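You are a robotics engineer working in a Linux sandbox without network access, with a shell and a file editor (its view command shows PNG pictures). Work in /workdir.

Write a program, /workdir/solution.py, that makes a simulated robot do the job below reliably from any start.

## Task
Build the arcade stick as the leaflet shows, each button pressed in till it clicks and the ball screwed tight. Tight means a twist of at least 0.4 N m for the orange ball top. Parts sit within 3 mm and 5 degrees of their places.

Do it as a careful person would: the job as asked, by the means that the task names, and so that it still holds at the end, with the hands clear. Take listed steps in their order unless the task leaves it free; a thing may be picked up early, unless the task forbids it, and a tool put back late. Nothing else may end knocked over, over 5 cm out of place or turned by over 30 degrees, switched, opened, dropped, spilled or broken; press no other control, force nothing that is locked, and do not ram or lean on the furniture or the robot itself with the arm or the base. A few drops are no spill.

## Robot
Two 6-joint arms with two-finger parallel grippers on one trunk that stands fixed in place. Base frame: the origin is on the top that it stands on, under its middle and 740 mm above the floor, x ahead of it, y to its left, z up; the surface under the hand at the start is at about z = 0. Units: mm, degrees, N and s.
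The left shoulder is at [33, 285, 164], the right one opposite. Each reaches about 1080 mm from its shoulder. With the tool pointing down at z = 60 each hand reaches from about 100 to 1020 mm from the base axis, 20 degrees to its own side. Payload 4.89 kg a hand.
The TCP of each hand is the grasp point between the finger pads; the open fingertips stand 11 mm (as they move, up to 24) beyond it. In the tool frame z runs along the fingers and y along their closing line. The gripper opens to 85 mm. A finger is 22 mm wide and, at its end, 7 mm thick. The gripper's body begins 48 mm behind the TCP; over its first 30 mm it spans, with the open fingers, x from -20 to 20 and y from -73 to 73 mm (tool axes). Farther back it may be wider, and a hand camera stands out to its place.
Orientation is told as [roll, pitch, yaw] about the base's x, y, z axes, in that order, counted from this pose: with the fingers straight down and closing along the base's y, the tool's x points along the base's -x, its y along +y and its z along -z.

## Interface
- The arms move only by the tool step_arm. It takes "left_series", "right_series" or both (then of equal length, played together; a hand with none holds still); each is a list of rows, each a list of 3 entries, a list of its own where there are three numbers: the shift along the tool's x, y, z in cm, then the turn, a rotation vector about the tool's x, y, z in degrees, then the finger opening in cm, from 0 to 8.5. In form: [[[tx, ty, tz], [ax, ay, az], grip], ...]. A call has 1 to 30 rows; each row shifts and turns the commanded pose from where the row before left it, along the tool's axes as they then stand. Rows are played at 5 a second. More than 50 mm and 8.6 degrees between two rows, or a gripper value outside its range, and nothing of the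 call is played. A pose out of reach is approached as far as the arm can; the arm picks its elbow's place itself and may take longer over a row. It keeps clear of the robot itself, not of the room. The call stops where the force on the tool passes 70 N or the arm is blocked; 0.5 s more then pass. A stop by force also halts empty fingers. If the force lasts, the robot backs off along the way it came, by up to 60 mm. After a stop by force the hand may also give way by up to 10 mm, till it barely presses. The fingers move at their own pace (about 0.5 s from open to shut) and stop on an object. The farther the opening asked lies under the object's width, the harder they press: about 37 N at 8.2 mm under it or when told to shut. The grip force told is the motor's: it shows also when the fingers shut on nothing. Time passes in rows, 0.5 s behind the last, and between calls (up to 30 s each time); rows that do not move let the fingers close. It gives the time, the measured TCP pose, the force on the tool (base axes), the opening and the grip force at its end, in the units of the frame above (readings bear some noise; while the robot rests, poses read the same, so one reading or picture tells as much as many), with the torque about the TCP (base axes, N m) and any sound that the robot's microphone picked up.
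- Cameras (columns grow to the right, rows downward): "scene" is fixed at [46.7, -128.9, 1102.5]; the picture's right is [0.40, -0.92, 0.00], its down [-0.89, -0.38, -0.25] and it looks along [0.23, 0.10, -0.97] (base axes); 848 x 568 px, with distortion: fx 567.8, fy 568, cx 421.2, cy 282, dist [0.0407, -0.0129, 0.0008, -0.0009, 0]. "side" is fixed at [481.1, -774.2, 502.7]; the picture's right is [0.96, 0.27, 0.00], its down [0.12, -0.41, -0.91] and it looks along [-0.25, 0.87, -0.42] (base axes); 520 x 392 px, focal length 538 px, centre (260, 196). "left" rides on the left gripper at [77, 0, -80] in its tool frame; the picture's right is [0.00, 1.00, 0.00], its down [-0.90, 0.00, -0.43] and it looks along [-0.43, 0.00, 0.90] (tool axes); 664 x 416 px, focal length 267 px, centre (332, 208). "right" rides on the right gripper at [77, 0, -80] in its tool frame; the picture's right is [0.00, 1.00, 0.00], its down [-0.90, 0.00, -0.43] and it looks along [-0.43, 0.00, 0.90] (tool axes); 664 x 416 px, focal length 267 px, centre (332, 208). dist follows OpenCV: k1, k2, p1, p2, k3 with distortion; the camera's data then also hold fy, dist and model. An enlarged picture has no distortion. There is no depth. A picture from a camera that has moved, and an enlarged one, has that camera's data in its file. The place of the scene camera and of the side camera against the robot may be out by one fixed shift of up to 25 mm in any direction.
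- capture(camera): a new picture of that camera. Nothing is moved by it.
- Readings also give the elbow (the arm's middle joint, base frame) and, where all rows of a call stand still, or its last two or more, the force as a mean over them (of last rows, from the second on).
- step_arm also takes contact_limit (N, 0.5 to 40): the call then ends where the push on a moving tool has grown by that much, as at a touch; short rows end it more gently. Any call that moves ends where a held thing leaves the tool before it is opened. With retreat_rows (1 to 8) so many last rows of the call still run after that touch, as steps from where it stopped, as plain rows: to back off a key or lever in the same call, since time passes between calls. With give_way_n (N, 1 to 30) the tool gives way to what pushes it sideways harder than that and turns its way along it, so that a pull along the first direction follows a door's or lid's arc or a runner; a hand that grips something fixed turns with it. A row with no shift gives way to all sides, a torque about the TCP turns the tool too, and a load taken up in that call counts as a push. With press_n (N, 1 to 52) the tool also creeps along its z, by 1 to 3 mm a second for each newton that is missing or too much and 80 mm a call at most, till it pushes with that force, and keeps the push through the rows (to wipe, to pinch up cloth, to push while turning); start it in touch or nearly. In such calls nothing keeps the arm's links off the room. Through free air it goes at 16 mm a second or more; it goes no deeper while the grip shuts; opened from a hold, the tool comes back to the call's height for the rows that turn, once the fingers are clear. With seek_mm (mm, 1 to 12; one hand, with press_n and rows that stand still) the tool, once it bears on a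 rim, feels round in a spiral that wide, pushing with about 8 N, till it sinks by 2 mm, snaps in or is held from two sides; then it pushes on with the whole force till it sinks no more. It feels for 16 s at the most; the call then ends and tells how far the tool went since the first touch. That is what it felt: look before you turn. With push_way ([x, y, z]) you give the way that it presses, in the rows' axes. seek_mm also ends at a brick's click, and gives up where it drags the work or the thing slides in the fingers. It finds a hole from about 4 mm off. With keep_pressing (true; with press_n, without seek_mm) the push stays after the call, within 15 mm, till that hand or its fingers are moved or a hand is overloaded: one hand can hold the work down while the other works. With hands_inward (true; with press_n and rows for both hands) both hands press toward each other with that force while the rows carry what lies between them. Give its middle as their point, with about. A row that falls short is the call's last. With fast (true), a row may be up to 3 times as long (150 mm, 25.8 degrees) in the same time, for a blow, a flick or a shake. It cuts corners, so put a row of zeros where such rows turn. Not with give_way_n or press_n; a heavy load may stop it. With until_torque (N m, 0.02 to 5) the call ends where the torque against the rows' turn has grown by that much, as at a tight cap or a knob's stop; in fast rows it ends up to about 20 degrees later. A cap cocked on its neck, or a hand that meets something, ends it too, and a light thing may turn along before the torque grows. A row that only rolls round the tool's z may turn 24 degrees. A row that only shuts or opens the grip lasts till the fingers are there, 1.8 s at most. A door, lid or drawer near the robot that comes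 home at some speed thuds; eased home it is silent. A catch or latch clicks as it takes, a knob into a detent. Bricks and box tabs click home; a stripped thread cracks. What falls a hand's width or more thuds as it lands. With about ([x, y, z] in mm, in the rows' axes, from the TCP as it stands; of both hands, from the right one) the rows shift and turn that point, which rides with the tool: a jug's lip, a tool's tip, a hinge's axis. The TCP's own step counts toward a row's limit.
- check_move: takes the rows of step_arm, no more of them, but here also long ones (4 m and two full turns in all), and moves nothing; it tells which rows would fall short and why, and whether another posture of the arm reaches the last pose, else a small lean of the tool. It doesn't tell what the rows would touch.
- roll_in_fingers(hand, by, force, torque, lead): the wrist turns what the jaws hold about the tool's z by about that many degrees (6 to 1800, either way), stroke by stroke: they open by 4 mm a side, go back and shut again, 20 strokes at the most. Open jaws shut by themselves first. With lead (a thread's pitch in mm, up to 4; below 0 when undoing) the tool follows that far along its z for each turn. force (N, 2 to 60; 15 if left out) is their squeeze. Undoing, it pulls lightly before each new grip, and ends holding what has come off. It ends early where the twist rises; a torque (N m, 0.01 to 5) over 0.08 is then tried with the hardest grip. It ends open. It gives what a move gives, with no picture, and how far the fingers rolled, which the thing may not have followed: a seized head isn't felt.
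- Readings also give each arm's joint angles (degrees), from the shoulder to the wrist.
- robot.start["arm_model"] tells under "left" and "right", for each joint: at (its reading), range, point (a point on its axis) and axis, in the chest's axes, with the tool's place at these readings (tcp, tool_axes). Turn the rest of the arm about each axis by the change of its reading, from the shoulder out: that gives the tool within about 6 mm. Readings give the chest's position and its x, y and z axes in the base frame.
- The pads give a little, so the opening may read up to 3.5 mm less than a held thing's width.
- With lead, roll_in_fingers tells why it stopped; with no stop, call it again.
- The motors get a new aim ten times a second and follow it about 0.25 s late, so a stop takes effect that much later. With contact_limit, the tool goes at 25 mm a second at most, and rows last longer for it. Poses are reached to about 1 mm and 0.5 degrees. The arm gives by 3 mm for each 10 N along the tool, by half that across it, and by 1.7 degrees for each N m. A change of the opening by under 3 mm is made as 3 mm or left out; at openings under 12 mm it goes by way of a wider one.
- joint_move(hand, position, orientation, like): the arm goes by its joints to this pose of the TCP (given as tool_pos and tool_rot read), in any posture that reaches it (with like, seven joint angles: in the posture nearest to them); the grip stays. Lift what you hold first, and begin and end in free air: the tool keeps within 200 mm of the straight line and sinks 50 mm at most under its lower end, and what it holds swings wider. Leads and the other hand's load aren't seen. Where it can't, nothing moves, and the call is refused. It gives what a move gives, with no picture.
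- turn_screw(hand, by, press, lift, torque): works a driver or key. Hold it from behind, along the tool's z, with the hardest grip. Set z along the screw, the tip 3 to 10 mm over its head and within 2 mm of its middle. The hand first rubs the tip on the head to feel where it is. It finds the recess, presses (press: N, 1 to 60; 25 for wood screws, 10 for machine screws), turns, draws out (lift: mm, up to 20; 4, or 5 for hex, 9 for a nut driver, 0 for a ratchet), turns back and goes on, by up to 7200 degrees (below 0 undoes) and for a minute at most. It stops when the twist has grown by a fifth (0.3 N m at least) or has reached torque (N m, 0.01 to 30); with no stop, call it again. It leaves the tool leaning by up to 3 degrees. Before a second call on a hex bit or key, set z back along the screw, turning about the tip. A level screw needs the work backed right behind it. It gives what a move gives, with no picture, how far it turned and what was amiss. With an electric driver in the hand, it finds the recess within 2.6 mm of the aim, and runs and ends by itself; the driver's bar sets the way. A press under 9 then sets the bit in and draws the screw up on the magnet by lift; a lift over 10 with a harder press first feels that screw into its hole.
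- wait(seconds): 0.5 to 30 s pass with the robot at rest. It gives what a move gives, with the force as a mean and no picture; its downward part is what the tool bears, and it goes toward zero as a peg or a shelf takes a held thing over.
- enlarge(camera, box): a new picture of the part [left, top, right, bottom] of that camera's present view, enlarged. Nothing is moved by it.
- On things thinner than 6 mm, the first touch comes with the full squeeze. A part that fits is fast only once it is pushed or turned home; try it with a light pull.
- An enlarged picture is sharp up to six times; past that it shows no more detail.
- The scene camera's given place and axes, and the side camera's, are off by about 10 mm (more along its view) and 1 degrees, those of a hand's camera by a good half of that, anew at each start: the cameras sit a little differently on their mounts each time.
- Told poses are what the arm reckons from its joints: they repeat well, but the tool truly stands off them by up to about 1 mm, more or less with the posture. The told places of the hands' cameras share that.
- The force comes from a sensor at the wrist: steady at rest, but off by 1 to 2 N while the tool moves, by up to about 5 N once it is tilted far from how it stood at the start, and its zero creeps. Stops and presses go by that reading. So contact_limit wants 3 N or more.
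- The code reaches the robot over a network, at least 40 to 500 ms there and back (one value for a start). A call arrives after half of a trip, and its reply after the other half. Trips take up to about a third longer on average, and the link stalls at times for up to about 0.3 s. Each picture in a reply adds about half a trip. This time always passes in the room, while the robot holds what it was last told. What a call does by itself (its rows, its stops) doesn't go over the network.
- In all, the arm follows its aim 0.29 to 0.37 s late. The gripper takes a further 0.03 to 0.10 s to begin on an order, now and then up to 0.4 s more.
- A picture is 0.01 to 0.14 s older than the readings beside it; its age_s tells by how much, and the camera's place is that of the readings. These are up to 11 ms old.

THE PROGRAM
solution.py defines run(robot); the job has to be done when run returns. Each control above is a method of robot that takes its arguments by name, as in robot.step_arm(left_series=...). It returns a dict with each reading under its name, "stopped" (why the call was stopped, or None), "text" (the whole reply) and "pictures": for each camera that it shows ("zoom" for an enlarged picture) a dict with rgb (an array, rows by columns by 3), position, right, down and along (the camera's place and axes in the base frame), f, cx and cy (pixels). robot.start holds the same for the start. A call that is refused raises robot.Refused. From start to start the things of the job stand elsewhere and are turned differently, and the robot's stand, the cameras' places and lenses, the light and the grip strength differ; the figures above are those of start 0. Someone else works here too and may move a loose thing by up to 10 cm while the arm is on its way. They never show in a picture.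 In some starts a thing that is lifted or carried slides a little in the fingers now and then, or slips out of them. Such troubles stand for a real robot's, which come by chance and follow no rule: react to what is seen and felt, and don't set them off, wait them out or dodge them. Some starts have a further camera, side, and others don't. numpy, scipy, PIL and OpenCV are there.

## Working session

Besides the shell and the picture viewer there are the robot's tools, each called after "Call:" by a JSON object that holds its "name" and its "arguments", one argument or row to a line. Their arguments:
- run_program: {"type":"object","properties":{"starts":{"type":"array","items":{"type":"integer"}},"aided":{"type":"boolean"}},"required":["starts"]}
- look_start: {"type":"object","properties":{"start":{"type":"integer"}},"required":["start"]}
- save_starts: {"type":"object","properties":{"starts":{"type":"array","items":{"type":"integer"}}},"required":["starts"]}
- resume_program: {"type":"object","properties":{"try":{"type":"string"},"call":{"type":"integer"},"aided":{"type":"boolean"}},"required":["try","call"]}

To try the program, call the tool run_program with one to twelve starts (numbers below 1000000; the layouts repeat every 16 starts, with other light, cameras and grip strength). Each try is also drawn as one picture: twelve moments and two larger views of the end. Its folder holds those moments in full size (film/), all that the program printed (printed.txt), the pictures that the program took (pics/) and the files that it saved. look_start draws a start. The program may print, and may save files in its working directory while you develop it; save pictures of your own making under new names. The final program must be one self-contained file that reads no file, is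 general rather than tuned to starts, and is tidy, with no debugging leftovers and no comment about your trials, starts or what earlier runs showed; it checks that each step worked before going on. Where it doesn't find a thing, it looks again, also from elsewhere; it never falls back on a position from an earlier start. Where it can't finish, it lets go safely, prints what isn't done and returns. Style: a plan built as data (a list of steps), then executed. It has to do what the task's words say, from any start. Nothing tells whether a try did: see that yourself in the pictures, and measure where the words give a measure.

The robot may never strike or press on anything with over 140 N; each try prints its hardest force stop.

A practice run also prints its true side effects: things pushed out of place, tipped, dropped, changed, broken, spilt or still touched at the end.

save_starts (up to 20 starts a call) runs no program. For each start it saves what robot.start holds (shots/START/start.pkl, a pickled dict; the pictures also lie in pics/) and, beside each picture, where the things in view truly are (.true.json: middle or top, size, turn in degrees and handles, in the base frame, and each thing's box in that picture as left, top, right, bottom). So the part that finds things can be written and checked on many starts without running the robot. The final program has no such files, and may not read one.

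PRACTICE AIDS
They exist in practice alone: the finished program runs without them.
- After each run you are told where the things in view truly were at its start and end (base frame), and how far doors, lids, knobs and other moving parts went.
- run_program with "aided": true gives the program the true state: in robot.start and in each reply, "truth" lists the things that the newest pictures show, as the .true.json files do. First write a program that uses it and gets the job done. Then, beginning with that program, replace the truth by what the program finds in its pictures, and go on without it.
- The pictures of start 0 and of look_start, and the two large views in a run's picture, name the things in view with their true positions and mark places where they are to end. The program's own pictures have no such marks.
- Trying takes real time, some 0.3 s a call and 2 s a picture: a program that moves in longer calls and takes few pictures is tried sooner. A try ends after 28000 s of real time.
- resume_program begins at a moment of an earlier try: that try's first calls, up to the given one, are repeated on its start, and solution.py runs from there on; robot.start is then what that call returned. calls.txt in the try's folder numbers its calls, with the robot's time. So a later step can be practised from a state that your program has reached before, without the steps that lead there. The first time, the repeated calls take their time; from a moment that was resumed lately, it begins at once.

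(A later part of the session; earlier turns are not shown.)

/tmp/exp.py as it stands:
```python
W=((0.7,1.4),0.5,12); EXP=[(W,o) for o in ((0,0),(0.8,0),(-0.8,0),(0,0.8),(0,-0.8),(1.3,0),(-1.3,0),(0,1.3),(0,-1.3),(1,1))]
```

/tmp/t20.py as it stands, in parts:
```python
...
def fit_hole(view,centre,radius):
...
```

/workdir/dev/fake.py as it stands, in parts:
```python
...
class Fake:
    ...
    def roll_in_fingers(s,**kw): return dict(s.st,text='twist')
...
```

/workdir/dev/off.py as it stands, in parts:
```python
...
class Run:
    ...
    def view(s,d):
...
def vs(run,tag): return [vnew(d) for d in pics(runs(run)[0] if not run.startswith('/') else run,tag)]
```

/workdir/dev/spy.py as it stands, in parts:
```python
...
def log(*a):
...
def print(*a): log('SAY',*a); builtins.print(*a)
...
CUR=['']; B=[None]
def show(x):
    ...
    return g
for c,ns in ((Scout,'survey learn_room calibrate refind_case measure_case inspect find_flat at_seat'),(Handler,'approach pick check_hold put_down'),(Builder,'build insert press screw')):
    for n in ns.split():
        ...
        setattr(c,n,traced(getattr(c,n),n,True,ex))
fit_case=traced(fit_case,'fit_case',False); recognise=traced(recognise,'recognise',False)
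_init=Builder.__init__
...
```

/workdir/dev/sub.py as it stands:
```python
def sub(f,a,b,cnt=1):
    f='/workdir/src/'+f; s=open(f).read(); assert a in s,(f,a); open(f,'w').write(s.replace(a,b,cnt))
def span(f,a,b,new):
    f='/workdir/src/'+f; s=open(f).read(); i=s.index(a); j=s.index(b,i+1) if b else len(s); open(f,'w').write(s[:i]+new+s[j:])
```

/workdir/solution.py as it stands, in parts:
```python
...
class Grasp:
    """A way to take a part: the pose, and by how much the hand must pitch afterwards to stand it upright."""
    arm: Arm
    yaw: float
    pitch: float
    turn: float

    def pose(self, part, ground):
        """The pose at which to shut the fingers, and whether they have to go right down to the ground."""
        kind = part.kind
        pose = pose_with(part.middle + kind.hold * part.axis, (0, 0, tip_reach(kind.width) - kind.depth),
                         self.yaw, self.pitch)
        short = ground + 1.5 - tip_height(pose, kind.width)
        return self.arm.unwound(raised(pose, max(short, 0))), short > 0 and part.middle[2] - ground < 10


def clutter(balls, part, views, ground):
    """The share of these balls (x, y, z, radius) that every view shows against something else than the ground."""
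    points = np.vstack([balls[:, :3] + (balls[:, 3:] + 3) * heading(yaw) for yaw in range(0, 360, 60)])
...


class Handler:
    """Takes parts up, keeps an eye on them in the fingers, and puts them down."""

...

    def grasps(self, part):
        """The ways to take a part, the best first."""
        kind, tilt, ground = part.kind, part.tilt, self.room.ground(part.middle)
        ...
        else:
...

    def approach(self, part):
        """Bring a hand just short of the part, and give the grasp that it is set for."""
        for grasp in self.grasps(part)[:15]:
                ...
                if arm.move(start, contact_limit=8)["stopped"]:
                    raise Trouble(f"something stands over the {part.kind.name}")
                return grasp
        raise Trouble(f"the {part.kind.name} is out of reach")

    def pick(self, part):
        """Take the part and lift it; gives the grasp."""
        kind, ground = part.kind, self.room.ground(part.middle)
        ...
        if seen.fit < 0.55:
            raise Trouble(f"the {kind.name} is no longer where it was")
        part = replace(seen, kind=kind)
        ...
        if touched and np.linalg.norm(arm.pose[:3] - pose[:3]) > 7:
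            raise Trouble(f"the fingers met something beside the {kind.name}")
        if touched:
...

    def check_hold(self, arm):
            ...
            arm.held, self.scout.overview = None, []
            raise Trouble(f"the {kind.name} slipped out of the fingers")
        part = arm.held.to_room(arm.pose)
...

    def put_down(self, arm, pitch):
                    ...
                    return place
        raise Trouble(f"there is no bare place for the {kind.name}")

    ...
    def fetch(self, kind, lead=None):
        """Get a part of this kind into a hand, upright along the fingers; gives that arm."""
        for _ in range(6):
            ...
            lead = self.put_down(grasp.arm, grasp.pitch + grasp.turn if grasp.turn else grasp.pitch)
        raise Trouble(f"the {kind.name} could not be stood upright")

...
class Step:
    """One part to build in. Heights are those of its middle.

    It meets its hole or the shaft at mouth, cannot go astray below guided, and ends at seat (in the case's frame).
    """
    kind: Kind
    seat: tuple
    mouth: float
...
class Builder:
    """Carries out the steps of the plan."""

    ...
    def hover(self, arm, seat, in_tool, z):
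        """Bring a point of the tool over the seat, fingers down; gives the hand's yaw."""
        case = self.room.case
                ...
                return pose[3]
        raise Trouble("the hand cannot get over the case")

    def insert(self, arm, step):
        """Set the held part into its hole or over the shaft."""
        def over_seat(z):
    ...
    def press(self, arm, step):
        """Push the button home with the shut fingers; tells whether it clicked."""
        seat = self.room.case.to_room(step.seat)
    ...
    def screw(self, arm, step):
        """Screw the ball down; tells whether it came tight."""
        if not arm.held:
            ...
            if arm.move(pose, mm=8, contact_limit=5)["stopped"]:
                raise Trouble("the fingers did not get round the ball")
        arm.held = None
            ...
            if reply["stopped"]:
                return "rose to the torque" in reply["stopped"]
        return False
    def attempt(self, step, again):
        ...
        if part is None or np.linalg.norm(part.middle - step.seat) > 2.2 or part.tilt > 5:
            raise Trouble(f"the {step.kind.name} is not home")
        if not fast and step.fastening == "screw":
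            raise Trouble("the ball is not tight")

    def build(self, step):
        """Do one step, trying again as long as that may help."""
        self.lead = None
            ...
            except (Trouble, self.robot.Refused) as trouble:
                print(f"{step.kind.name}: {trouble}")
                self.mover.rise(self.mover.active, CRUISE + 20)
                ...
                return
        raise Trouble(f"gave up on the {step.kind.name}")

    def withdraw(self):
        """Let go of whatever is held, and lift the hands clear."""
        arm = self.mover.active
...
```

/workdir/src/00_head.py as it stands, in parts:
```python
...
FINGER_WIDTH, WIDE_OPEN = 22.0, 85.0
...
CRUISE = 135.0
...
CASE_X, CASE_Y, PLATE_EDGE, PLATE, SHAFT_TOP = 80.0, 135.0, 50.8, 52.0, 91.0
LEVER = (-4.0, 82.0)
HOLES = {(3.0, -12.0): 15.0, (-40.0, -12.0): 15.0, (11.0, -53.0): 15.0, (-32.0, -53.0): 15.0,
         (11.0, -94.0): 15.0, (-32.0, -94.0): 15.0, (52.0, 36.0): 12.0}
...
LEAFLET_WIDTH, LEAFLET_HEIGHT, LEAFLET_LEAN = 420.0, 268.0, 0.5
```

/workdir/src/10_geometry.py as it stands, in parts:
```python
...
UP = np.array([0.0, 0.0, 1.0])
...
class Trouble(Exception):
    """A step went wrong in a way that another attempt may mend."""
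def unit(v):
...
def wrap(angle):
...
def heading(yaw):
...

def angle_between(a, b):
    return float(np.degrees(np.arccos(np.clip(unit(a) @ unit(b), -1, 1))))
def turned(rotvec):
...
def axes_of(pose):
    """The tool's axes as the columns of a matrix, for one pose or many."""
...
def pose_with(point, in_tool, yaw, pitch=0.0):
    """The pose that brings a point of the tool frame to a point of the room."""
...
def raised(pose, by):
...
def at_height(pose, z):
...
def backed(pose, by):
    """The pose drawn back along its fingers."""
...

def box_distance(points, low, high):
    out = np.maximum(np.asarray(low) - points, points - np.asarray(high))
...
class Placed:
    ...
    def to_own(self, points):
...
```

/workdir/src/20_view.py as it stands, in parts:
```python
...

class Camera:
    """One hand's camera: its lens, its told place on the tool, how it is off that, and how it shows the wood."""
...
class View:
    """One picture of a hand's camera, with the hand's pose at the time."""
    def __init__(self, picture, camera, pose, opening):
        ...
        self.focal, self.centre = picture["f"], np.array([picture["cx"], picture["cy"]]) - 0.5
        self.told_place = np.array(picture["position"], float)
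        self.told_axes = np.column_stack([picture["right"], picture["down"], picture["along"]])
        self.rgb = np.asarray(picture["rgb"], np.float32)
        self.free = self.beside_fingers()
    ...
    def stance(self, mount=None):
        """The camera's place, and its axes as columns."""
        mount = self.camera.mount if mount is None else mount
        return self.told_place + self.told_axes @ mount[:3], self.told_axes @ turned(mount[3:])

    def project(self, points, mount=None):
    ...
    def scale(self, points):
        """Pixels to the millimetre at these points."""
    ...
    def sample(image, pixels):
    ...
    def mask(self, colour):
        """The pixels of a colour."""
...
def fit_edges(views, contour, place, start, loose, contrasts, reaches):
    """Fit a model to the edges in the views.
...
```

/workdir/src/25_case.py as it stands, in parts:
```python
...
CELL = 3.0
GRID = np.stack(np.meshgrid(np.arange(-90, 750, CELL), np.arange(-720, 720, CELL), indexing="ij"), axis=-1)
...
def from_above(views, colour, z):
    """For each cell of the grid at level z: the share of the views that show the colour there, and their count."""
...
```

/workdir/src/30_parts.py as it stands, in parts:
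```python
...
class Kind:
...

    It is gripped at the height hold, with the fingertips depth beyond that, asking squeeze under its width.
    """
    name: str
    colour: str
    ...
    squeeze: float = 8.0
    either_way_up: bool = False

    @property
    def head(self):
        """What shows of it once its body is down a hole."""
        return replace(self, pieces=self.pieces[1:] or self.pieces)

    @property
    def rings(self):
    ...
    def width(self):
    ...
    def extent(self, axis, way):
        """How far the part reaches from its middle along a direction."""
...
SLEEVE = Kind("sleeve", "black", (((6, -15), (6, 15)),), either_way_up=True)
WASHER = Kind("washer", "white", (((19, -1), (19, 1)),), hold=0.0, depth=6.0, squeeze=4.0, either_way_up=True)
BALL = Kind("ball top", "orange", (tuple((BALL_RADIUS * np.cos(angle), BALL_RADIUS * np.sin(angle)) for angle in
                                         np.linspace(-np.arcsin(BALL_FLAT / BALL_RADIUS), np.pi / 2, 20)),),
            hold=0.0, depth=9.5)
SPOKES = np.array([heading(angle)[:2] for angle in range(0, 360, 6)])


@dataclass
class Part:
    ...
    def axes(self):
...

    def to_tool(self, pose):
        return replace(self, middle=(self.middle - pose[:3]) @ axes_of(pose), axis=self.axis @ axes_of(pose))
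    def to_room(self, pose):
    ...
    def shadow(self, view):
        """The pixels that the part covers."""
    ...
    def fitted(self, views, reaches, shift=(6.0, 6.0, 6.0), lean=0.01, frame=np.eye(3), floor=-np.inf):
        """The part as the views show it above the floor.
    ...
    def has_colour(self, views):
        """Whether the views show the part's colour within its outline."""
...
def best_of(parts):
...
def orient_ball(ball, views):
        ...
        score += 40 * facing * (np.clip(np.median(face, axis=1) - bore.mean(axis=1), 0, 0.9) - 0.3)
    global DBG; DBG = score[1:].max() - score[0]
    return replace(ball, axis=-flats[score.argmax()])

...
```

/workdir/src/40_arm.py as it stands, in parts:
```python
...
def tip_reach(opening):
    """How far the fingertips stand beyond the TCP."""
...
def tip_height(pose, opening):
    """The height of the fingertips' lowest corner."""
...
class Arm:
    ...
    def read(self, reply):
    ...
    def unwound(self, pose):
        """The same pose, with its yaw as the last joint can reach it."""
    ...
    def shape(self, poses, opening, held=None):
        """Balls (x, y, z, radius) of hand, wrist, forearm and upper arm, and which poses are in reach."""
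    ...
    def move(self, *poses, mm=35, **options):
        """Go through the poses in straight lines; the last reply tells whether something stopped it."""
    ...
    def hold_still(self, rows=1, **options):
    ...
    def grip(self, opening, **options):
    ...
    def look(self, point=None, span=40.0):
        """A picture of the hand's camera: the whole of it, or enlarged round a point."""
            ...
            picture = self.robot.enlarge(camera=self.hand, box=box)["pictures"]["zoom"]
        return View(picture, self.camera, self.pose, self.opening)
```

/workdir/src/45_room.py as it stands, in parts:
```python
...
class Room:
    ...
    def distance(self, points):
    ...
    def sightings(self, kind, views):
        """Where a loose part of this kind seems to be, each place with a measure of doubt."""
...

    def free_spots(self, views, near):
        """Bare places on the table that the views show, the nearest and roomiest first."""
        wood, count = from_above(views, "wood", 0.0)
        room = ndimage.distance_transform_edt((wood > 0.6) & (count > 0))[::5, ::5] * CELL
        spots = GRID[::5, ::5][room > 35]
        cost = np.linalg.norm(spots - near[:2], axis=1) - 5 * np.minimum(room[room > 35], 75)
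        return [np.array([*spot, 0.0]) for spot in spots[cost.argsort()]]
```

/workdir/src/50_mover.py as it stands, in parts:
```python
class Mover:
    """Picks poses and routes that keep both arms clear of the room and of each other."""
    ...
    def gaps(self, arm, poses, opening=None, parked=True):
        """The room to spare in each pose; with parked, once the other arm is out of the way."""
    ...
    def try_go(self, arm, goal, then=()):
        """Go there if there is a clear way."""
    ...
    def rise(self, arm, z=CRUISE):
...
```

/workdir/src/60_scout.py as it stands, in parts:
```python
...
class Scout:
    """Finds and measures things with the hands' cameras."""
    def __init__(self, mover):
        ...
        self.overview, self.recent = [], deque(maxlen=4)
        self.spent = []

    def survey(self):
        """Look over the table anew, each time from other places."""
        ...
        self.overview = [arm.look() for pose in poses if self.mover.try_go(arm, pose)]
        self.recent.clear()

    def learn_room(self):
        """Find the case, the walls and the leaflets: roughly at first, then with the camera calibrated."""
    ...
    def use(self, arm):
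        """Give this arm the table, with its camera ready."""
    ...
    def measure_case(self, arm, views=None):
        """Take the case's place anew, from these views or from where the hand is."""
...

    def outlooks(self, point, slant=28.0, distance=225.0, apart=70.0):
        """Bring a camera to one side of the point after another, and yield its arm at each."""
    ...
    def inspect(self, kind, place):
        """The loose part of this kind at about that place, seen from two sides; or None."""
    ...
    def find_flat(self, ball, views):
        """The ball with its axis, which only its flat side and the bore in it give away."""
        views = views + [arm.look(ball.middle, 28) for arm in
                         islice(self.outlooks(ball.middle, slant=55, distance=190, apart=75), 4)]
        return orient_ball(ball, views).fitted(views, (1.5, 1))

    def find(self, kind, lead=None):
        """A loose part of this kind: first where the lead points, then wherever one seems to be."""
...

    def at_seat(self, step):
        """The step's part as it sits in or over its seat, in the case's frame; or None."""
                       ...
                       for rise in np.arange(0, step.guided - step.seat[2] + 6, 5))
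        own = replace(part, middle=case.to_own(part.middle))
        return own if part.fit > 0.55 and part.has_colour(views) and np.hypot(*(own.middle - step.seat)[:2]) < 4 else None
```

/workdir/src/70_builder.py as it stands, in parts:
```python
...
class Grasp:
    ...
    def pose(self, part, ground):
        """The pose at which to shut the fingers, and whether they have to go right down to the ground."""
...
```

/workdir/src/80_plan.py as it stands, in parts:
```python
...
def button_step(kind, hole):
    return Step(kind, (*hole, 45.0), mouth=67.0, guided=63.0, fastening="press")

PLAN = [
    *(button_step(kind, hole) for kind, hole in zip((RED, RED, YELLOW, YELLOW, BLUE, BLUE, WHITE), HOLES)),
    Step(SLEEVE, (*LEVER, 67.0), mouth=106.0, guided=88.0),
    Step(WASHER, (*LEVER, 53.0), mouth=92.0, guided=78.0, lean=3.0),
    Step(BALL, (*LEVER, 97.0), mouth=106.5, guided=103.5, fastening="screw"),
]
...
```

```bash
cd /workdir && cat > /tmp/e.py <<'EOF'
exec(open('/workdir/dev/sub.py').read())
span('20_view.py','class Camera','    def box','''def axes_in(picture):
    return np.column_stack([picture["right"], picture["down"], picture["along"]])


class Camera:
    """One hand's camera: its lens, its told place on the tool, how it is off that, and how it shows the wood."""

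    def __init__(self, picture, pose):
        self.focal, self.centre = picture["f"], np.array([picture["cx"], picture["cy"]])
        self.size = np.array(picture["rgb"].shape[1::-1])
        self.axes = axes_of(pose).T @ axes_in(picture)
        self.place, self.shift, self.mount = np.zeros(3), np.zeros(3), np.zeros(6)
        self.calibrated, self.wood = False, None
        self.sums = np.diag([0, 0, 0, 0.01, 0.01, 0])[:5]
        self.locate(picture, pose)

    def locate(self, picture, pose):
        """The tool's pose as the picture tells it, which is steadier than the reading.

        The camera's told place is the tool's, plus its place on the tool, plus a small level shift.
        """
        terms = np.column_stack([axes_in(picture) @ self.axes.T, np.eye(3)[:, :2]])
        self.sums += terms.T @ np.column_stack([terms, picture["position"] - pose[:3]])
        values = np.linalg.solve(self.sums[:, :5], self.sums[:, 5])
        self.place, self.shift[:2] = values[:3], values[3:]
        return np.array([*(picture["position"] - terms @ values), *pose[3:]])

''')
sub('20_view.py','''        self.told_place = np.array(picture["position"], float)
        self.told_axes = np.column_stack([picture["right"], picture["down"], picture["along"]])
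''','''        self.told_place, self.told_axes = np.array(picture["position"], float), axes_in(picture)
''')
sub('20_view.py','return self.told_place + self.told_axes @ mount[:3], self','return self.told_place - self.camera.shift + self.told_axes @ mount[:3], self')
sub('40_arm.py','''        return View(picture, self.camera''','''        self.pose = self.camera.locate(picture, self.pose)
        return View(picture, self.camera''')
sub('00_head.py','LEVER = (-4.0, 82.0)\n','LEVER, LEVER_HOLE = (-4.0, 82.0), 11.0\n')
open('/workdir/src/25_case.py','a').write('''def fit_hole(view, middle, radius):
    """How far a hole in the plate is off this middle, by the near half of its rim, and how well that fits."""
    rim = np.column_stack([SPOKES, np.zeros(len(SPOKES))])
    rim = rim[rim @ unit((view.stance()[0] - middle) * (1, 1, 0)) > 0.1]

    def place(values, _, points):
        return view.project(middle + [*values, 0] + radius * points), float(view.scale(middle))

    def contour(values, _):
        run = unit(place(values, view, rim + 0.01 * np.cross(UP, rim))[0] - place(values, view, rim)[0])
        return rim, run[:, ::-1] * (-1, 1)

    return fit_edges([view], contour, place, (0, 0), (3, 3), ((0, 0, 0.5),), (3, 1.5, 1, 1))


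''')
sub('30_parts.py','SPOKES = np.array([heading(angle)[:2] for angle in range(0, 360, 6)])\n','')
sub('10_geometry.py','''def angle_between''','''SPOKES = np.array([heading(angle)[:2] for angle in range(0, 360, 6)])


def angle_between''')
sub('60_scout.py','''    def outlooks(''','''    def measure_hole(self, arm, seat, radius):
        """Set the case's place finely by the hole under the hand."""
        case = self.room.case
        middle = case.to_room([*seat[:2], PLATE])
        off, fit = fit_hole(arm.look(middle, 22), middle, radius)
        if fit > 0.75 and np.hypot(*off) < 2.5:
            self.room.case = replace(case, x=case.x + off[0], y=case.y + off[1])

    def outlooks(''')
sub('30_parts.py','    global DBG; DBG = score[1:].max() - score[0]\n','')
EOF
python3 /tmp/e.py; sed -i 's/c=Camera.__new__(Camera); vars(c).update(d\[.cam.\])/c=Camera.__new__(Camera); c.shift=np.zeros(3); vars(c).update(d["cam"])/' dev/off.py; python3 - <<'EOF'
exec(open('/workdir/dev/off.py').read())
a=vs('016_start3','inspectW')[0]; b=vs('016_start3','inspectZ')[0]; print(a.told_axes,b.told_axes,b.centre,b.focal)
EOF
tail -5 src/25_case.py; sed -n 1,3p src/30_parts.py
```

```text
[[-0.97 -0.23 -0.11]
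 [-0.25  0.88  0.41]
 [ 0.    0.42 -0.91]] [[-0.97 -0.23 -0.11]
 [-0.25  0.88  0.41]
 [ 0.    0.43 -0.91]] [316.8 180.2] 1121.0
        return rim, run[:, ::-1] * (-1, 1)

    return fit_edges([view], contour, place, (0, 0), (3, 3), ((0, 0, 0.5),), (3, 1.5, 1, 1))


# ---------------------------------------------------------------- the parts

@dataclass(frozen=True)
```

```bash
cd /workdir && python3 - <<'EOF'
exec(open('/workdir/dev/off.py').read())
np.set_printoptions(precision=4)
for a,b in list(zip(vs('016_start3','check_holdZ'),vs('016_start3','measure_caseW')))[:2]: print(a.told_axes-b.told_axes,a.centre,a.focal,a.d['kw'])
EOF
```

```text
[[-0.0004 -0.0001  0.0002]
 [ 0.      0.0004  0.0001]
 [-0.0001  0.0002  0.0001]] [314.2  68.8] 711.4 {'camera': 'right', 'box': [214, 182, 463, 338]}
[[-0.0002 -0.0001  0.0002]
 [ 0.      0.0002 -0.0001]
 [-0.0001  0.0002  0.0001]] [306.2  66.2] 711.4 {'camera': 'right', 'box': [217, 183, 466, 339]}
```

```bash
cd /workdir && cat > /tmp/e.py <<'EOF'
exec(open('/workdir/dev/sub.py').read())
sub('30_parts.py','''    It is gripped at the height hold, with the fingertips depth beyond that, asking squeeze under its width.
''','''    It is gripped at the height hold, with the fingertips depth beyond that, asking squeeze under its width.
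    It can still be set in when it sits askew in the fingers by that many degrees.
''')
sub('30_parts.py','''    either_way_up: bool = False
''','''    askew: float = 8.0
    either_way_up: bool = False
''')
sub('30_parts.py','''hold=0.0, depth=6.0, squeeze=4.0, either_way_up=True)''','''hold=0.0, depth=6.0, squeeze=4.0, askew=30.0,
              either_way_up=True)''')
sub('30_parts.py','''    def to_tool(self''','''    @property
    def upright_pitch(self):
        """For a part in the tool's frame: the hand's pitch that stands it upright."""
        return float(np.degrees(np.arctan2(self.axis[0], -self.axis[2])))

    def to_tool(self''')
span('45_room.py','    def free_spots',None,'''    def free_spots(self, views, near):
        """Bare places on the table that the views show: first the near ones that a hand can get at from all sides."""
        wood, count = from_above(views, "wood", 0.0)
        bare = ndimage.distance_transform_edt((wood > 0.6) & (count > 0))[::5, ::5] * CELL
        spots = np.column_stack([GRID[::5, ::5][bare > 35], np.zeros((bare > 35).sum())])
        room = np.min([self.distance(spots + 120 * UP)]
                      + [np.linalg.norm((spots - base)[:, :2], axis=1) - 160 for base in self.bases], axis=0)
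        cost = np.linalg.norm(spots - near, axis=1) - 5 * np.minimum(bare[bare > 35], 65) - 3 * np.minimum(room, 130)
        return spots[cost.argsort()]


''')
sub('60_scout.py','''        self.spent = []
''','''        self.stale, self.lead, self.spent = False, None, []
''')
sub('60_scout.py','''        self.recent.clear()
''','''        self.recent.clear()
        self.stale = False
''')
span('60_scout.py','    def find(self','    def at_seat','''    def find(self, kind):
        """A loose part of this kind: first where it was last put, then wherever one seems to be."""
        for turn in range(12):
            if self.stale or turn % 3 == 0 and turn:
                self.survey()
            places = [(doubt + 0.6 * sum(other is kind and np.hypot(*(point - spent)[:2]) < 25
                                         for other, spent in self.spent), point)
                      for doubt, point in self.room.sightings(kind, [*self.overview, *self.recent])]
            if self.lead is not None:
                places, self.lead = [(0, self.lead)], None
            if not places:
                self.stale = True
                continue
            place = min(places, key=lambda item: item[0])[1]
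            part = self.inspect(kind, place)
            if part:
                return part
            self.spent.append((kind, place))
        raise Trouble(f"no {kind.name} was found")

''')
span('60_scout.py','        views = views + [arm.look(ball','        return orient_ball','''        for slant, count in ((8, 1), (55, 4)):
            views = views + [arm.look(ball.middle, 28) for arm in
                             islice(self.outlooks(ball.middle, slant, distance=190, apart=75), count)]
''')
span('60_scout.py','        own = replace(part, middle=case',None,'''        own = replace(part, middle=case.to_own(part.middle))
        there = part.fit > 0.55 and part.has_colour(views) and np.hypot(*(own.middle - step.seat)[:2]) < 4
        return own if there else None


''')
EOF
python3 /tmp/e.py
cat > src/70_builder.py <<'EOF'
# ---------------------------------------------------------------- handling

PITCHES = range(-40, 66, 5)
UPRIGHT = 8.0


@dataclass
class Grasp:
    """A way to take a part: the pose, and by how much the hand must pitch afterwards to stand it upright."""
    arm: Arm
    yaw: float
    pitch: float
    turn: float

    def pose(self, part, ground):
        """The pose at which to shut the fingers, and whether they have to go right down to the ground."""
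        kind = part.kind
        pose = pose_with(part.middle + kind.hold * part.axis, (0, 0, tip_reach(kind.width) - kind.depth),
                         self.yaw, self.pitch)
        short = ground + 1.5 - tip_height(pose, kind.width)
        return self.arm.unwound(raised(pose, max(short, 0))), short > 0 and part.middle[2] - ground < 10

    def is_like(self, other):
        return self.arm is other.arm and abs(wrap(self.yaw - other.yaw)) < 20 and abs(self.pitch - other.pitch) < 12


def clutter(balls, part, views, ground):
    """The share of these balls (x, y, z, radius) that every view shows against something else than the ground."""
    points = np.vstack([balls[:, :3] + (balls[:, 3:] + 3) * heading(yaw) for yaw in range(0, 360, 60)])
    free = np.zeros(len(points), bool)
    for view in views:
        bare = view.mask("plate" if ground else "wood") | part.shadow(view)
        free |= view.sample(bare, view.project(points)) > 0.5
    return 1 - free.mean()


class Handler:
    """Takes parts up, keeps an eye on them in the fingers, and puts them down."""

    def __init__(self, mover, scout):
        self.mover, self.scout, self.room = mover, scout, mover.room
        self.failed = []

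    def grasps(self, part):
        """The ways to take a part, the best first."""
        kind, tilt, ground = part.kind, part.tilt, self.room.ground(part.middle)
        if tilt < UPRIGHT:
            tilt, ways = 0.0, [(yaw, pitch, 0.0) for yaw in range(-180, 180, 15) for pitch in (0, 15, 30, 45, -20)]
        else:
            toward = np.degrees(np.arctan2(part.axis[1], part.axis[0]))
            sides = [(toward, -tilt), (toward + 180, tilt)]
            if tilt > 160:
                sides = [(yaw, turn) for yaw in range(-180, 180, 30) for turn in (-180, 180)]
            ways = [(yaw, pitch, turn) for yaw, turn in sides for pitch in PITCHES]
            ways += [(yaw, pitch, 0.0) for yaw in range(-180, 180, 15) for pitch in (0, 30)]
        ranked = []
        for arm, way in product(self.mover.arms, ways):
            grasp = Grasp(arm, *way)
            grasp.turn = np.clip(grasp.turn, PITCHES[0] - grasp.pitch, PITCHES[-1] - grasp.pitch)
            pose, _ = grasp.pose(part, ground)
            start = backed(pose, 35)
            gap = self.mover.gaps(arm, [pose, start, raised(start, 40), raised(pose, 40),
                                        at_height(pose, CRUISE + 20)], kind.width + 14).min()
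            if gap > -6:
                fingers = arm.shape(pose[None], kind.width + 14)[0][0, :12]
                askew = abs(grasp.pitch + grasp.turn)
                ranked.append((3 * min(gap, 8) + 0.3 * min(gap, 25) + 6 * (arm is self.mover.active) - 3 * arm.side
                               - (tilt - abs(grasp.turn)) - 0.3 * abs(grasp.pitch) - abs(wrap(grasp.yaw)) / 60
                               - 25 * (askew > kind.askew) - 0.6 * min(askew, kind.askew)
                               - 40 * clutter(fingers, part, list(self.scout.recent)[-2:], ground)
                               - 8 * sum(np.linalg.norm(pose - other) < 30 for other in self.failed), grasp))
        return [grasp for _, grasp in sorted(ranked, key=lambda item: -item[0])]

    def approach(self, part):
        """Bring a hand just short of the part, and give the grasp that it is set for."""
        barred = []
        for grasp in self.grasps(part):
            if len(barred) > 24 or any(grasp.is_like(other) for other in barred):
                continue
            arm = grasp.arm
            self.scout.use(arm)
            pose, _ = grasp.pose(part, self.room.ground(part.middle))
            start = backed(pose, 35)
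            if abs(arm.asked_opening - part.kind.width - 14) > 1:
                arm.grip(part.kind.width + 14)
            if self.mover.try_go(arm, at_height(start, max(start[2], CRUISE)), then=[start, pose]):
                self.failed.append(pose)
                if arm.move(start, contact_limit=8)["stopped"]:
                    raise Trouble(f"something stands over the {part.kind.name}")
                return grasp
            barred.append(grasp)
        self.scout.spent.append((part.kind, part.middle))
        raise Trouble(f"the {part.kind.name} is out of reach")

    def pick(self, part):
        """Take the part and lift it; gives the grasp."""
        kind, ground = part.kind, self.room.ground(part.middle)
        grasp = self.approach(part)
        arm = grasp.arm
        shape = kind.head if ground and part.bottom < ground - 5 else kind
        seen = replace(part, kind=shape).fitted([arm.look(part.middle)], (5, 3, 1.5, 1), shift=(6, 6, 0.01))
        if seen.fit < 0.55:
            raise Trouble(f"the {kind.name} is no longer where it was")
        part = replace(seen, kind=kind)
        pose, low = grasp.pose(part, ground)
        arm.move(backed(pose, 25))
        touched = arm.move(raised(pose, -5 * low), mm=8, contact_limit=5)["stopped"]
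        if touched and np.linalg.norm(arm.pose[:3] - pose[:3]) > 7:
            raise Trouble(f"the fingers met something beside the {kind.name}")
        if touched:
            arm.move(raised(arm.pose, tip_reach(kind.width) - tip_reach(arm.opening) - PRELOAD))
        arm.grip(kind.width - kind.squeeze)
        held = part.to_tool(arm.pose)
        held.middle[1] = 0
        if not arm.squeezes or ground and arm.move(raised(arm.pose, 12), mm=4, contact_limit=4)["stopped"]:
            arm.grip(kind.width + 14)
            raise Trouble(f"the {kind.name} did not come with the fingers")
        arm.held = held
        self.failed.pop()
        self.scout.spent.append((kind, part.middle))
        self.mover.rise(arm, CRUISE + 20)
        return grasp

    def check_hold(self, arm):
        """Measure anew how the part sits in the fingers: it may have slid along them, or swung between them."""
        kind, tool = arm.held.kind, axes_of(arm.pose)
        if not arm.squeezes:
            arm.held, self.scout.stale = None, True
            raise Trouble(f"the {kind.name} slipped out of the fingers")
        views = [arm.look(arm.held.to_room(arm.pose).middle, 34)]
        part = arm.held.to_room(arm.pose)
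        floor = self.room.ground(part.middle) + 1
        seen = best_of(replace(part, middle=part.middle + slide * tool[:, 2]).fitted(
            views, (3, 1.5, 1), shift=(0.05, 1.5, 4), frame=tool, floor=floor) for slide in (0, 5, 10, -5))
        swings = (0,) if seen.fit > 0.8 or kind is BALL else (0, -15, 15, -30, 30)
        free = best_of(replace(seen, axis=turned(swing * tool[:, 1]) @ seen.axis).fitted(
            views, (4, 2, 1, 1), shift=(2, 2, 4), lean=0.01 if kind is BALL else 6, frame=tool, floor=floor)
            for swing in swings)
        seen = free if free.fit > max(seen.fit + 0.15, 0.85) else seen
        if seen.fit > 0.5:
            arm.held = seen.to_tool(arm.pose)

    def put_down(self, arm, pitch):
        """Set the part on a bare place, with the hand at this pitch."""
        kind, scout, taken = arm.held.kind, self.scout, []
        for spot in self.room.free_spots([*scout.overview, *scout.recent], arm.pose[:3])[:200]:
            if any(np.linalg.norm(spot - other) < 40 for other in taken):
                continue
            for yaw in sorted(range(-180, 180, 30), key=lambda yaw: abs(wrap(yaw - arm.pose[3]))):
                pose = arm.unwound(pose_with(spot, arm.held.middle, yaw, pitch))
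                pose = raised(pose, -min(arm.held.to_room(pose).bottom, tip_height(pose, kind.width)))
                above = at_height(pose, CRUISE + 20)
                if (self.mover.gaps(arm, [pose, backed(pose, 35), above], kind.width + 14).min() > 9
                        and self.mover.try_go(arm, above, then=[pose])):
                    self.check_hold(arm)
                    if arm.move(raised(pose, 15), mm=10, contact_limit=5)["stopped"]:
                        self.mover.rise(arm, CRUISE + 20)
                        taken.append(spot)
                        break
                    arm.move(raised(pose, -8), mm=5, contact_limit=3)
                    scout.lead = arm.held.to_room(arm.pose).middle
                    self.let_go(arm, kind.width + 14)
                    arm.move(backed(arm.pose, 35), mm=15)
                    self.mover.rise(arm)
                    return
        raise Trouble(f"there is no bare place for the {kind.name}")

    @staticmethod
    def let_go(arm, opening):
        arm.grip(opening)
        arm.held = None

    def fetch(self, kind):
        """Get a part of this kind into a hand, upright along the fingers; gives that arm."""
        for _ in range(6):
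            grasp = self.pick(self.scout.find(kind))
            if grasp.arm.held.tilt > 180 - kind.askew - 1:
                return grasp.arm
            self.put_down(grasp.arm, grasp.pitch + grasp.turn)
        raise Trouble(f"the {kind.name} could not be stood upright")


PRELOAD = 1.0


# ---------------------------------------------------------------- building

@dataclass(frozen=True)
class Step:
    """One part to build in. Heights are those of its middle.

    It meets its hole or the shaft at mouth, cannot go astray below guided, and ends at seat (in the case's frame).
    hole is the radius of the plate's hole there, as long as that can be seen. At narrows the way gets tight for a
    part that can't bear a push.
    """
    kind: Kind
    seat: tuple
    mouth: float
    guided: float
    hole: float = 0.0
    narrows: float = 0.0
    fastening: str = ""
    lean: float = 0.01

    def is_home(self, part, within=2.2):
        return part is not None and np.linalg.norm(part.middle - self.seat) < within and part.tilt < 5


class Builder:
    """Carries out the steps of the plan."""

    ATTEMPTS = 8
    TIGHT = 0.55

    def __init__(self, robot):
        self.robot = robot
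        self.mover = Mover(robot)
        self.room = self.mover.room
        self.scout = Scout(self.mover)
        self.handler = Handler(self.mover, self.scout)

    def prepare(self):
        for arm in self.mover.arms:
            self.mover.rise(arm, LEAFLET_HEIGHT + 67)
        self.scout.learn_room()

    def hover(self, arm, seat, in_tool, z):
        """Bring a point of the tool over the seat, fingers down; gives the hand's yaw."""
        case = self.room.case
        poses = [at_height(arm.unwound(pose_with(case.to_room(seat), in_tool, case.yaw + turn)), z)
                 for turn in sorted(range(-180, 180, 30), key=abs)]
        for pose in poses:
            low = at_height(pose, seat[2] + 30)
            if self.mover.gaps(arm, pose)[0] > Mover.MARGIN and self.mover.try_go(arm, pose, then=[low]):
                return pose[3]
        raise Trouble("the hand cannot get over the case")

    def insert(self, arm, step):
        """Set the held part into its hole or over the shaft."""
        kind = step.kind

        def over_seat(z, level=True):
            point = self.room.case.to_room([*step.seat[:2], z])
            return arm.unwound(pose_with(point, arm.held.middle, yaw, arm.held.upright_pitch * level))

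        def is_in():
            middle = self.room.case.to_own(arm.held.to_room(arm.pose).middle)
            return step.seat[2] - 2 < middle[2] < step.guided and np.hypot(*(middle - step.seat)[:2]) < 4.5

        yaw = self.hover(arm, step.seat, arm.held.middle, CRUISE + 20)
        self.handler.check_hold(arm)
        self.scout.measure_case(arm)
        for _ in range(2):
            arm.move(over_seat(step.mouth + 12, level=False))
            self.handler.check_hold(arm)
            if arm.held.tilt < 180 - kind.askew - 3:
                break
            self.scout.measure_case(arm)
            if step.hole:
                self.scout.measure_hole(arm, step.seat, step.hole)
            arm.move(over_seat(step.mouth + 10), over_seat(step.mouth + 3))
            if step.narrows:
                arm.move(over_seat(step.narrows + 3), mm=5, contact_limit=4)
                arm.move(*circling(over_seat(step.narrows + 2.5), depth=5.5), contact_limit=12)
            end = over_seat(step.seat[2] + 1)
            end = raised(end, max(PLATE + 4 - tip_height(end, kind.width), 0))
            if arm.move(end, mm=5, contact_limit=4)["stopped"] and arm.pose[2] > end[2] + 2 and not step.narrows:
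                arm.hold_still(3, press_n=5, seek_mm=2.5)
                if kind is BALL:
                    self.handler.check_hold(arm)
                elif is_in() and arm.pose[2] > end[2] + 2:
                    arm.move(at_height(arm.pose, end[2]), mm=5, contact_limit=4)
            if is_in():
                return
            self.mover.rise(arm, over_seat(step.mouth + 12)[2])
        self.mover.rise(arm, CRUISE + 20)
        self.handler.put_down(arm, np.clip(arm.held.upright_pitch, PITCHES[0], PITCHES[-1]))
        raise Trouble(f"the {kind.name} did not go in")

    def press(self, arm, step, _):
        """Push the button home with the shut fingers; tells whether it clicked."""
        seat = self.room.case.to_room(step.seat)
        home = seat[2] + step.kind.extent(UP, UP) + tip_reach(0)
        if np.hypot(*(arm.pose[:2] - seat[:2])) > 8:
            self.hover(arm, step.seat, np.zeros(3), CRUISE)
        above = np.array([*seat[:2], home + 20, arm.pose[3], 0, 0])
        arm.move(at_height(arm.pose, above[2]), above)
        arm.grip(0)
        for force in (20, 32):
            text = arm.move(at_height(above, home - 0.45 * force), mm=5, contact_limit=force)["text"]
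            text += arm.move(above)["text"]
            if "snap" in text or "click" in text:
                return True
        return False

    def screw(self, arm, step, seen):
        """Screw the ball down; tells whether it came tight."""
        if seen:
            arm.grip(step.kind.width + 14)
            yaw = self.hover(arm, step.seat, np.zeros(3), CRUISE + 30)
            ball = self.room.case.to_room([*step.seat[:2], seen.middle[2]])
            pose = arm.unwound(pose_with(ball, (0, 0, tip_reach(step.kind.width) - step.kind.depth), yaw))
            if arm.move(pose, mm=8, contact_limit=5)["stopped"]:
                raise Trouble("the fingers did not get round the ball")
        arm.held = None
        for _ in range(4):
            reply = arm.read(self.robot.roll_in_fingers(hand=arm.hand, by=1080, force=15, torque=self.TIGHT, lead=1.0))
            arm.asked_opening = min(arm.opening, WIDE_OPEN)
            if reply["stopped"]:
                return "rose to the torque" in reply["stopped"]
        return False

    def attempt(self, step, again):
        """One go at a step. A part that an earlier go has left in its seat is only made fast."""
        arm = self.mover.active
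        seen = self.scout.at_seat(step) if again and not arm.held else None
        if not (seen and step.fastening or step.is_home(seen)):
            arm, seen = arm if arm.held else self.handler.fetch(step.kind), None
            self.insert(arm, step)
            if step.fastening != "screw":
                self.handler.let_go(arm, step.kind.width + 7)
        arm = self.mover.active
        fast = getattr(self, step.fastening)(arm, step, seen) if step.fastening else True
        self.mover.rise(arm, CRUISE + 30)
        if not step.is_home(self.scout.at_seat(step), 2.2 if fast else 1.3):
            raise Trouble(f"the {step.kind.name} is not home")
        if not fast and step.fastening == "screw":
            raise Trouble("the ball is not tight")

    def build(self, step):
        """Do one step, trying again as long as that may help."""
        for attempt in range(self.ATTEMPTS):
            try:
                self.attempt(step, attempt > 0)
            except (Trouble, self.robot.Refused) as trouble:
                print(f"{step.kind.name}: {trouble}")
                self.mover.rise(self.mover.active, CRUISE + 20)
            else:
                self.room.fitted.append((step.kind, step.seat))
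                return
        raise Trouble(f"gave up on the {step.kind.name}")

    def withdraw(self):
        """Let go of whatever is held, and lift the hands clear."""
        arm = self.mover.active
        if arm.held:
            try:
                self.handler.put_down(arm, 0)
            except (Trouble, self.robot.Refused):
                arm.move(at_height(arm.pose, 20), mm=10, contact_limit=3)
                self.handler.let_go(arm, WIDE_OPEN)
        self.mover.rise(arm, 250)


EOF
cat > /tmp/e.py <<'EOF'
exec(open('/workdir/dev/sub.py').read())
sub('10_geometry.py','def box_distance','''def circling(pose, depth, drop=0.4, radii=(1.0, 1.6)):
    """Poses that sink from this one in small circles, by drop for each turn."""
    return [raised(pose, -drop * eighth / 8) + [*(radii[eighth // 8 % len(radii)] * heading(45 * eighth)), 0, 0, 0]
            for eighth in range(int(8 * depth / drop))]


def box_distance''')
sub('80_plan.py','guided=63.0, fastening','guided=63.0, hole=HOLES[hole], fastening')
sub('80_plan.py','guided=88.0)','guided=88.0, hole=LEVER_HOLE)')
sub('80_plan.py','guided=78.0, lean','guided=86.0, hole=LEVER_HOLE, narrows=83.0, lean')
EOF
python3 /tmp/e.py
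sed -i 's/measure_case inspect/measure_case measure_hole inspect/; s/^fit_case=traced/fit_hole=traced(fit_hole,"fit_hole",False); fit_case=traced/' dev/spy.py
cat > dev/exp_washer.py <<'EOF'

OFF=[np.zeros(2)]; NOW=[False]
_mh=Scout.measure_hole
def mh(s,*a):
    _mh(s,*a); c=s.room.case; s.room.case=replace(c,x=c.x+OFF[0][0],y=c.y+OFF[0][1]); OFF[0]=np.zeros(2)
Scout.measure_hole=mh
def _run(robot):
    b=Builder(robot); b.prepare(); b.build(PLAN[7]); step=PLAN[8]; CUR[0]='washer'
    def tr():
        t=[x for x in robot.seen if 'washer' in x['name']]
        return (t[0]['centre'],t[0]['tilt']) if t else None
    for what in EXP:
        log('STEP washer',what)
        try:
            if what[0]=='flat':
                globals()['PRELOAD']=what[1]
                arm=b.mover.active if b.mover.active.held else b.handler.fetch(WASHER)
                b.handler.put_down(arm,0); arm=b.handler.fetch(WASHER); b.handler.check_hold(arm); print('X',what,show(arm.held),tr())
            else:
                OFF[0]=np.array(what[1:],float); b.build(replace(step,narrows=step.narrows if what[0]=='wig' else 0.0)); b.room.fitted.pop(); print('X',what,tr()); b.scout.lead=b.room.case.to_room(step.seat)
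        except Trouble as t: print('X',what,'TROUBLE',t,tr()); b.mover.rise(b.mover.active,155)
    b.withdraw()
EOF
echo 'EXP=[("flat",1.0),("flat",2.0),("flat",0.3),("wig",0,0),("wig",2.5,0),("wig",0,2.5)]' > /tmp/exp.py; ./build.sh dev/spy.py dev/exp_washer.py /tmp/exp.py
```

```text
(no output)
```

Call:
{"name": "run_program", "arguments": {
  "starts": [12,2],
  "aided": true
}}

```text
start 12: the program ran to its end; ended at 241 s after 187 calls; force stops 0; side effects: none; picture: runs/019_start12/film.png
truly, at the start (base frame, mm): lever sleeve middle [429.0, 183.0, 15.0], turned 86.0 degrees; dust washer middle [325.0, 316.0, 23.0], turned -94.0 degrees; small white button middle [161.0, 260.0, 15.0], turned 24.0 degrees; orange ball top middle [295.0, 437.0, 17.0], turned 65.0 degrees; red arcade button middle [7.0, -103.0, 15.0], turned -6.0 degrees; red arcade button middle [297.0, -193.0, 15.0], turned 77.0 degrees; yellow arcade button middle [248.0, -111.0, 15.0], turned 143.0 degrees; yellow arcade button middle [445.0, -15.0, 15.0], turned -22.0 degrees; blue arcade button middle [116.0, -184.0, 15.0], turned -154.0 degrees; blue arcade button middle [427.0, 123.0, 15.0], turned 27.0 degrees; arcade stick leaflet middle [595.0, 5.0, 133.0], turned -88.0 degrees; brass nut middle [375.0, -290.0, 6.0], turned -90.0 degrees; brass nut middle [375.0, -345.0, 6.0], turned -90.0 degrees; key switch middle [292.0, -265.0, 13.0], turned -90.0 degrees; key switch middle [292.0, -305.0, 13.0], turned -90.0 degrees; keypad leaflet middle [604.0, -510.0, 133.0], turned -90.0 degrees
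truly, at the end (base frame, mm): lever sleeve middle [296.0, 167.0, 67.0], turned 60.0 degrees; dust washer middle [296.0, 167.0, 53.0], turned -96.0 degrees; small white button middle [161.0, 260.0, 15.0], turned 24.0 degrees; orange ball top middle [295.0, 437.0, 17.0], turned 65.0 degrees; red arcade button middle [7.0, -103.0, 15.0], turned -6.0 degrees; red arcade button middle [297.0, -193.0, 15.0], turned 77.0 degrees; yellow arcade button middle [248.0, -111.0, 15.0], turned 143.0 degrees; yellow arcade button middle [445.0, -15.0, 15.0], turned -22.0 degrees; blue arcade button middle [116.0, -184.0, 15.0], turned -154.0 degrees; blue arcade button middle [427.0, 123.0, 15.0], turned 27.0 degrees; arcade stick case middle [300.0, 85.0, 46.0], turned -90.0 degrees; peg board middle [325.0, 316.0, 13.0], turned -94.0 degrees; arcade stick leaflet middle [595.0, 5.0, 133.0], turned -88.0 degrees
X ('flat', 1.0) TROUBLE there is no bare place for the washer ([325.0, 316.0, 136.0], 0)
X ('flat', 2.0) TROUBLE there is no bare place for the washer ([325.0, 316.0, 136.0], 0)
X ('flat', 0.3) TROUBLE there is no bare place for the washer ([325.0, 316.0, 136.0], 0)
X ('wig', 0, 0) ([296.0, 167.0, 53.0], 0)
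washer: the washer did not come with the fingers
X ('wig', 2.5, 0) ([296.0, 167.0, 53.0], 0)
washer: the washer did not come with the fingers
X ('wig', 0, 2.5) ([296.0, 167.0, 53.0], 0)

start 2: the program ran to its end; ended at 285 s after 190 calls; force stops 0; side effects: none; picture: runs/019_start2/film.png
truly, at the start (base frame, mm): lever sleeve middle [429.0, 69.0, 15.0], turned -94.0 degrees; dust washer middle [304.0, 214.0, 23.0], turned -90.0 degrees; small white button middle [167.0, 201.0, 15.0], turned 2.0 degrees; orange ball top middle [373.0, 285.0, 17.0], turned 143.0 degrees; red arcade button middle [323.0, -272.0, 15.0], turned 40.0 degrees; red arcade button middle [398.0, -248.0, 15.0], turned -109.0 degrees; yellow arcade button middle [146.0, -159.0, 15.0], turned -79.0 degrees; yellow arcade button middle [425.0, 2.0, 15.0], turned -112.0 degrees; blue arcade button middle [101.0, -35.0, 15.0], turned 179.0 degrees; blue arcade button middle [141.0, 47.0, 15.0], turned -142.0 degrees; arcade stick leaflet middle [583.0, 111.0, 133.0], turned -93.0 degrees; keypad leaflet middle [604.0, -610.0, 133.0], turned -90.0 degrees; switch plate middle [413.0, -610.0, 17.0], turned -90.0 degrees; brass nut middle [375.0, -445.0, 6.0], turned -90.0 degrees; arcade stick case middle [300.0, -15.0, 46.0], turned -90.0 degrees; brass nut middle [375.0, -390.0, 6.0], turned -90.0 degrees
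truly, at the end (base frame, mm): lever sleeve middle [296.0, 67.0, 67.0], turned -90.0 degrees; dust washer middle [297.0, 67.0, 53.0], turned -92.0 degrees; small white button middle [167.0, 201.0, 15.0], turned 2.0 degrees; orange ball top middle [373.0, 285.0, 17.0], turned 143.0 degrees; red arcade button middle [323.0, -272.0, 15.0], turned 40.0 degrees; red arcade button middle [398.0, -248.0, 15.0], turned -109.0 degrees; yellow arcade button middle [146.0, -159.0, 15.0], turned -79.0 degrees; yellow arcade button middle [425.0, 2.0, 15.0], turned -112.0 degrees; blue arcade button middle [101.0, -35.0, 15.0], turned 179.0 degrees; blue arcade button middle [141.0, 47.0, 15.0], turned -142.0 degrees; arcade stick case middle [300.0, -15.0, 46.0], turned -90.0 degrees; peg board middle [304.0, 214.0, 13.0], turned -90.0 degrees; arcade stick leaflet middle [583.0, 111.0, 133.0], turned -93.0 degrees
X ('flat', 1.0) TROUBLE there is no bare place for the washer ([305.0, 215.0, 138.0], 1)
X ('flat', 2.0) TROUBLE there is no bare place for the washer ([305.0, 215.0, 138.0], 1)
X ('flat', 0.3) TROUBLE there is no bare place for the washer ([305.0, 215.0, 138.0], 1)
X ('wig', 0, 0) ([297.0, 67.0, 53.0], 0)
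washer: the washer did not come with the fingers
X ('wig', 2.5, 0) ([297.0, 67.0, 53.0], 0)
washer: the washer did not come with the fingers
X ('wig', 0, 2.5) ([297.0, 67.0, 53.0], 0)
```

```bash
cd /workdir && sed -i 's/if (self.mover.gaps(arm, \[pose, backed(pose, 35), above\], kind.width + 14).min() > 9/if (self.mover.gaps(arm, [raised(pose, 12), backed(pose, 35), above], kind.width + 14).min() > 12/' src/70_builder.py; awk '/STEP washer .*2.5, 0/{f=1} f' runs/019_start12/log.txt | grep -vE " pic |fit_case" | sed -n 1,16p | cut -c1-170;  awk '/STEP washer .*2.5, 0/{f=1} f' runs/019_start2/log.txt | grep -vE " pic |fit_case" | sed -n 8,16p | cut -c1-170; grep fit_hole runs/019*/log.txt
```

```text
STEP washer ('wig', 2.5, 0)
STEP washer(-4.0, 82.0, 53.0)
  117 r step 3 t 165.1 [286.7, 139.4, 171.6] [0.1, -0.1, 74.8] F [-0.4, -1.0, 0.2] Tz 0.0 op 84.8 0.0
  121 r step 12 t 169.1 [266.5, 167.0, 171.0] [-0.3, -0.3, 0.4] F [-1.0, -1.1, 0.4] Tz 0.0 op 84.8 0.0
# recognise  -> <washer [294.7 166.9  53.2] ax[  0   0 100] fit0.90> 
# inspect washer [294.9 167.3  53. ] -> <washer [294.7 166.9  53.2] ax[  0   0 100] fit0.90> 
  124 r step 1 t 171.7 [266.5, 167.0, 171.0] [-0.3, -0.3, 0.4] F [-0.6, -1.0, 0.5] Tz 0.01 op 51.7 0.1
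  126 r step 4 t 173.6 [294.9, 167.2, 134.3] [0.0, 0.1, -0.1] F [-0.6, -1.0, 0.4] Tz 0.03 op 51.7 0.0
  127 r step 1 contact_limit=8 t 175.3 [294.5, 166.9, 111.5] [0.0, 0.1, -0.1] F [-0.1, -0.5, -0.2] Tz 0.04 op 51.7 0.1
# approach <washer [294.7 166.9  53.2] ax[  0   0 100] fit0.90> -> <right yaw0 p0 turn0> 
  129 r step 1 t 176.6 [294.6, 167.0, 101.3] [0.0, 0.1, -0.1] F [-0.8, -0.7, 0.0] Tz 0.03 op 51.7 0.0
  130 r step 4 contact_limit=5 t 178.9 [294.8, 167.4, 73.0] [0.0, 0.1, -0.1] F [0.0, -0.8, 0.4] Tz 0.01 op 51.7 0.1 LIMIT
  131 r step 1 t 179.9 [294.4, 167.5, 75.0] [0.0, 0.1, -0.1] F [-0.4, -0.5, 0.0] Tz 0.01 op 52.1 0.1
  132 r step 1 t 185.7 [295.5, 167.2, 77.6] [0.1, 0.1, -0.1] F [-1.2, -0.9, 5.0] Tz 0.0 op 33.6 0.1
  133 r step 1 t 187.3 [295.4, 167.1, 77.6] [0.0, 0.1, -0.1] F [-0.3, -0.3, -0.8] Tz 0.01 op 52.1 0.0
SAY washer: the washer did not come with the fingers
  128 r step 4 t 207.1 [296.4, 67.2, 135.7] [0.1, -0.1, 0.0] F [0.0, 1.2, 0.7] Tz 0.02 op 52.0 0.1
  129 r step 1 contact_limit=8 t 209.0 [296.4, 67.3, 110.9] [0.1, -0.1, 0.0] F [-0.6, 0.7, 0.0] Tz 0.01 op 52.0 0.0
# approach <washer [296.4  67.1  53.4] ax[  0   0 100] fit0.91> -> <right yaw0 p0 turn0> 
  131 r step 1 t 210.7 [296.2, 66.7, 101.2] [0.1, 0.4, 0.0] F [0.2, 0.2, 0.6] Tz 0.0 op 52.0 0.1
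  132 r step 4 contact_limit=5 t 213.2 [296.5, 67.3, 72.4] [0.0, 0.0, 0.0] F [0.3, -0.5, 1.4] Tz 0.01 op 52.0 0.2 LIMIT
  133 r step 1 t 214.3 [296.5, 67.0, 74.7] [0.1, -0.1, 0.0] F [-0.3, 0.1, 0.0] Tz 0.0 op 52.0 0.1
  134 r step 1 t 220.3 [296.7, 67.3, 77.0] [0.1, -0.1, 0.0] F [-0.4, -0.7, 6.1] Tz -0.01 op 34.0 0.2
  135 r step 1 t 222.1 [296.6, 67.2, 77.0] [0.0, 0.0, 0.0] F [0.1, 0.3, 0.0] Tz -0.01 op 52.0 0.1
SAY washer: the washer did not come with the fingers
runs/019_start12/log.txt:# fit_hole  -> [-0.1  0.1] 1.00 
runs/019_start12/log.txt:# fit_hole  -> [-0.1  0.1] 1.00 
runs/019_start2/log.txt:# fit_hole  -> [-0.1  0.3] 1.00 
runs/019_start2/log.txt:# fit_hole  -> [-0.2  0.2] 1.00 
```

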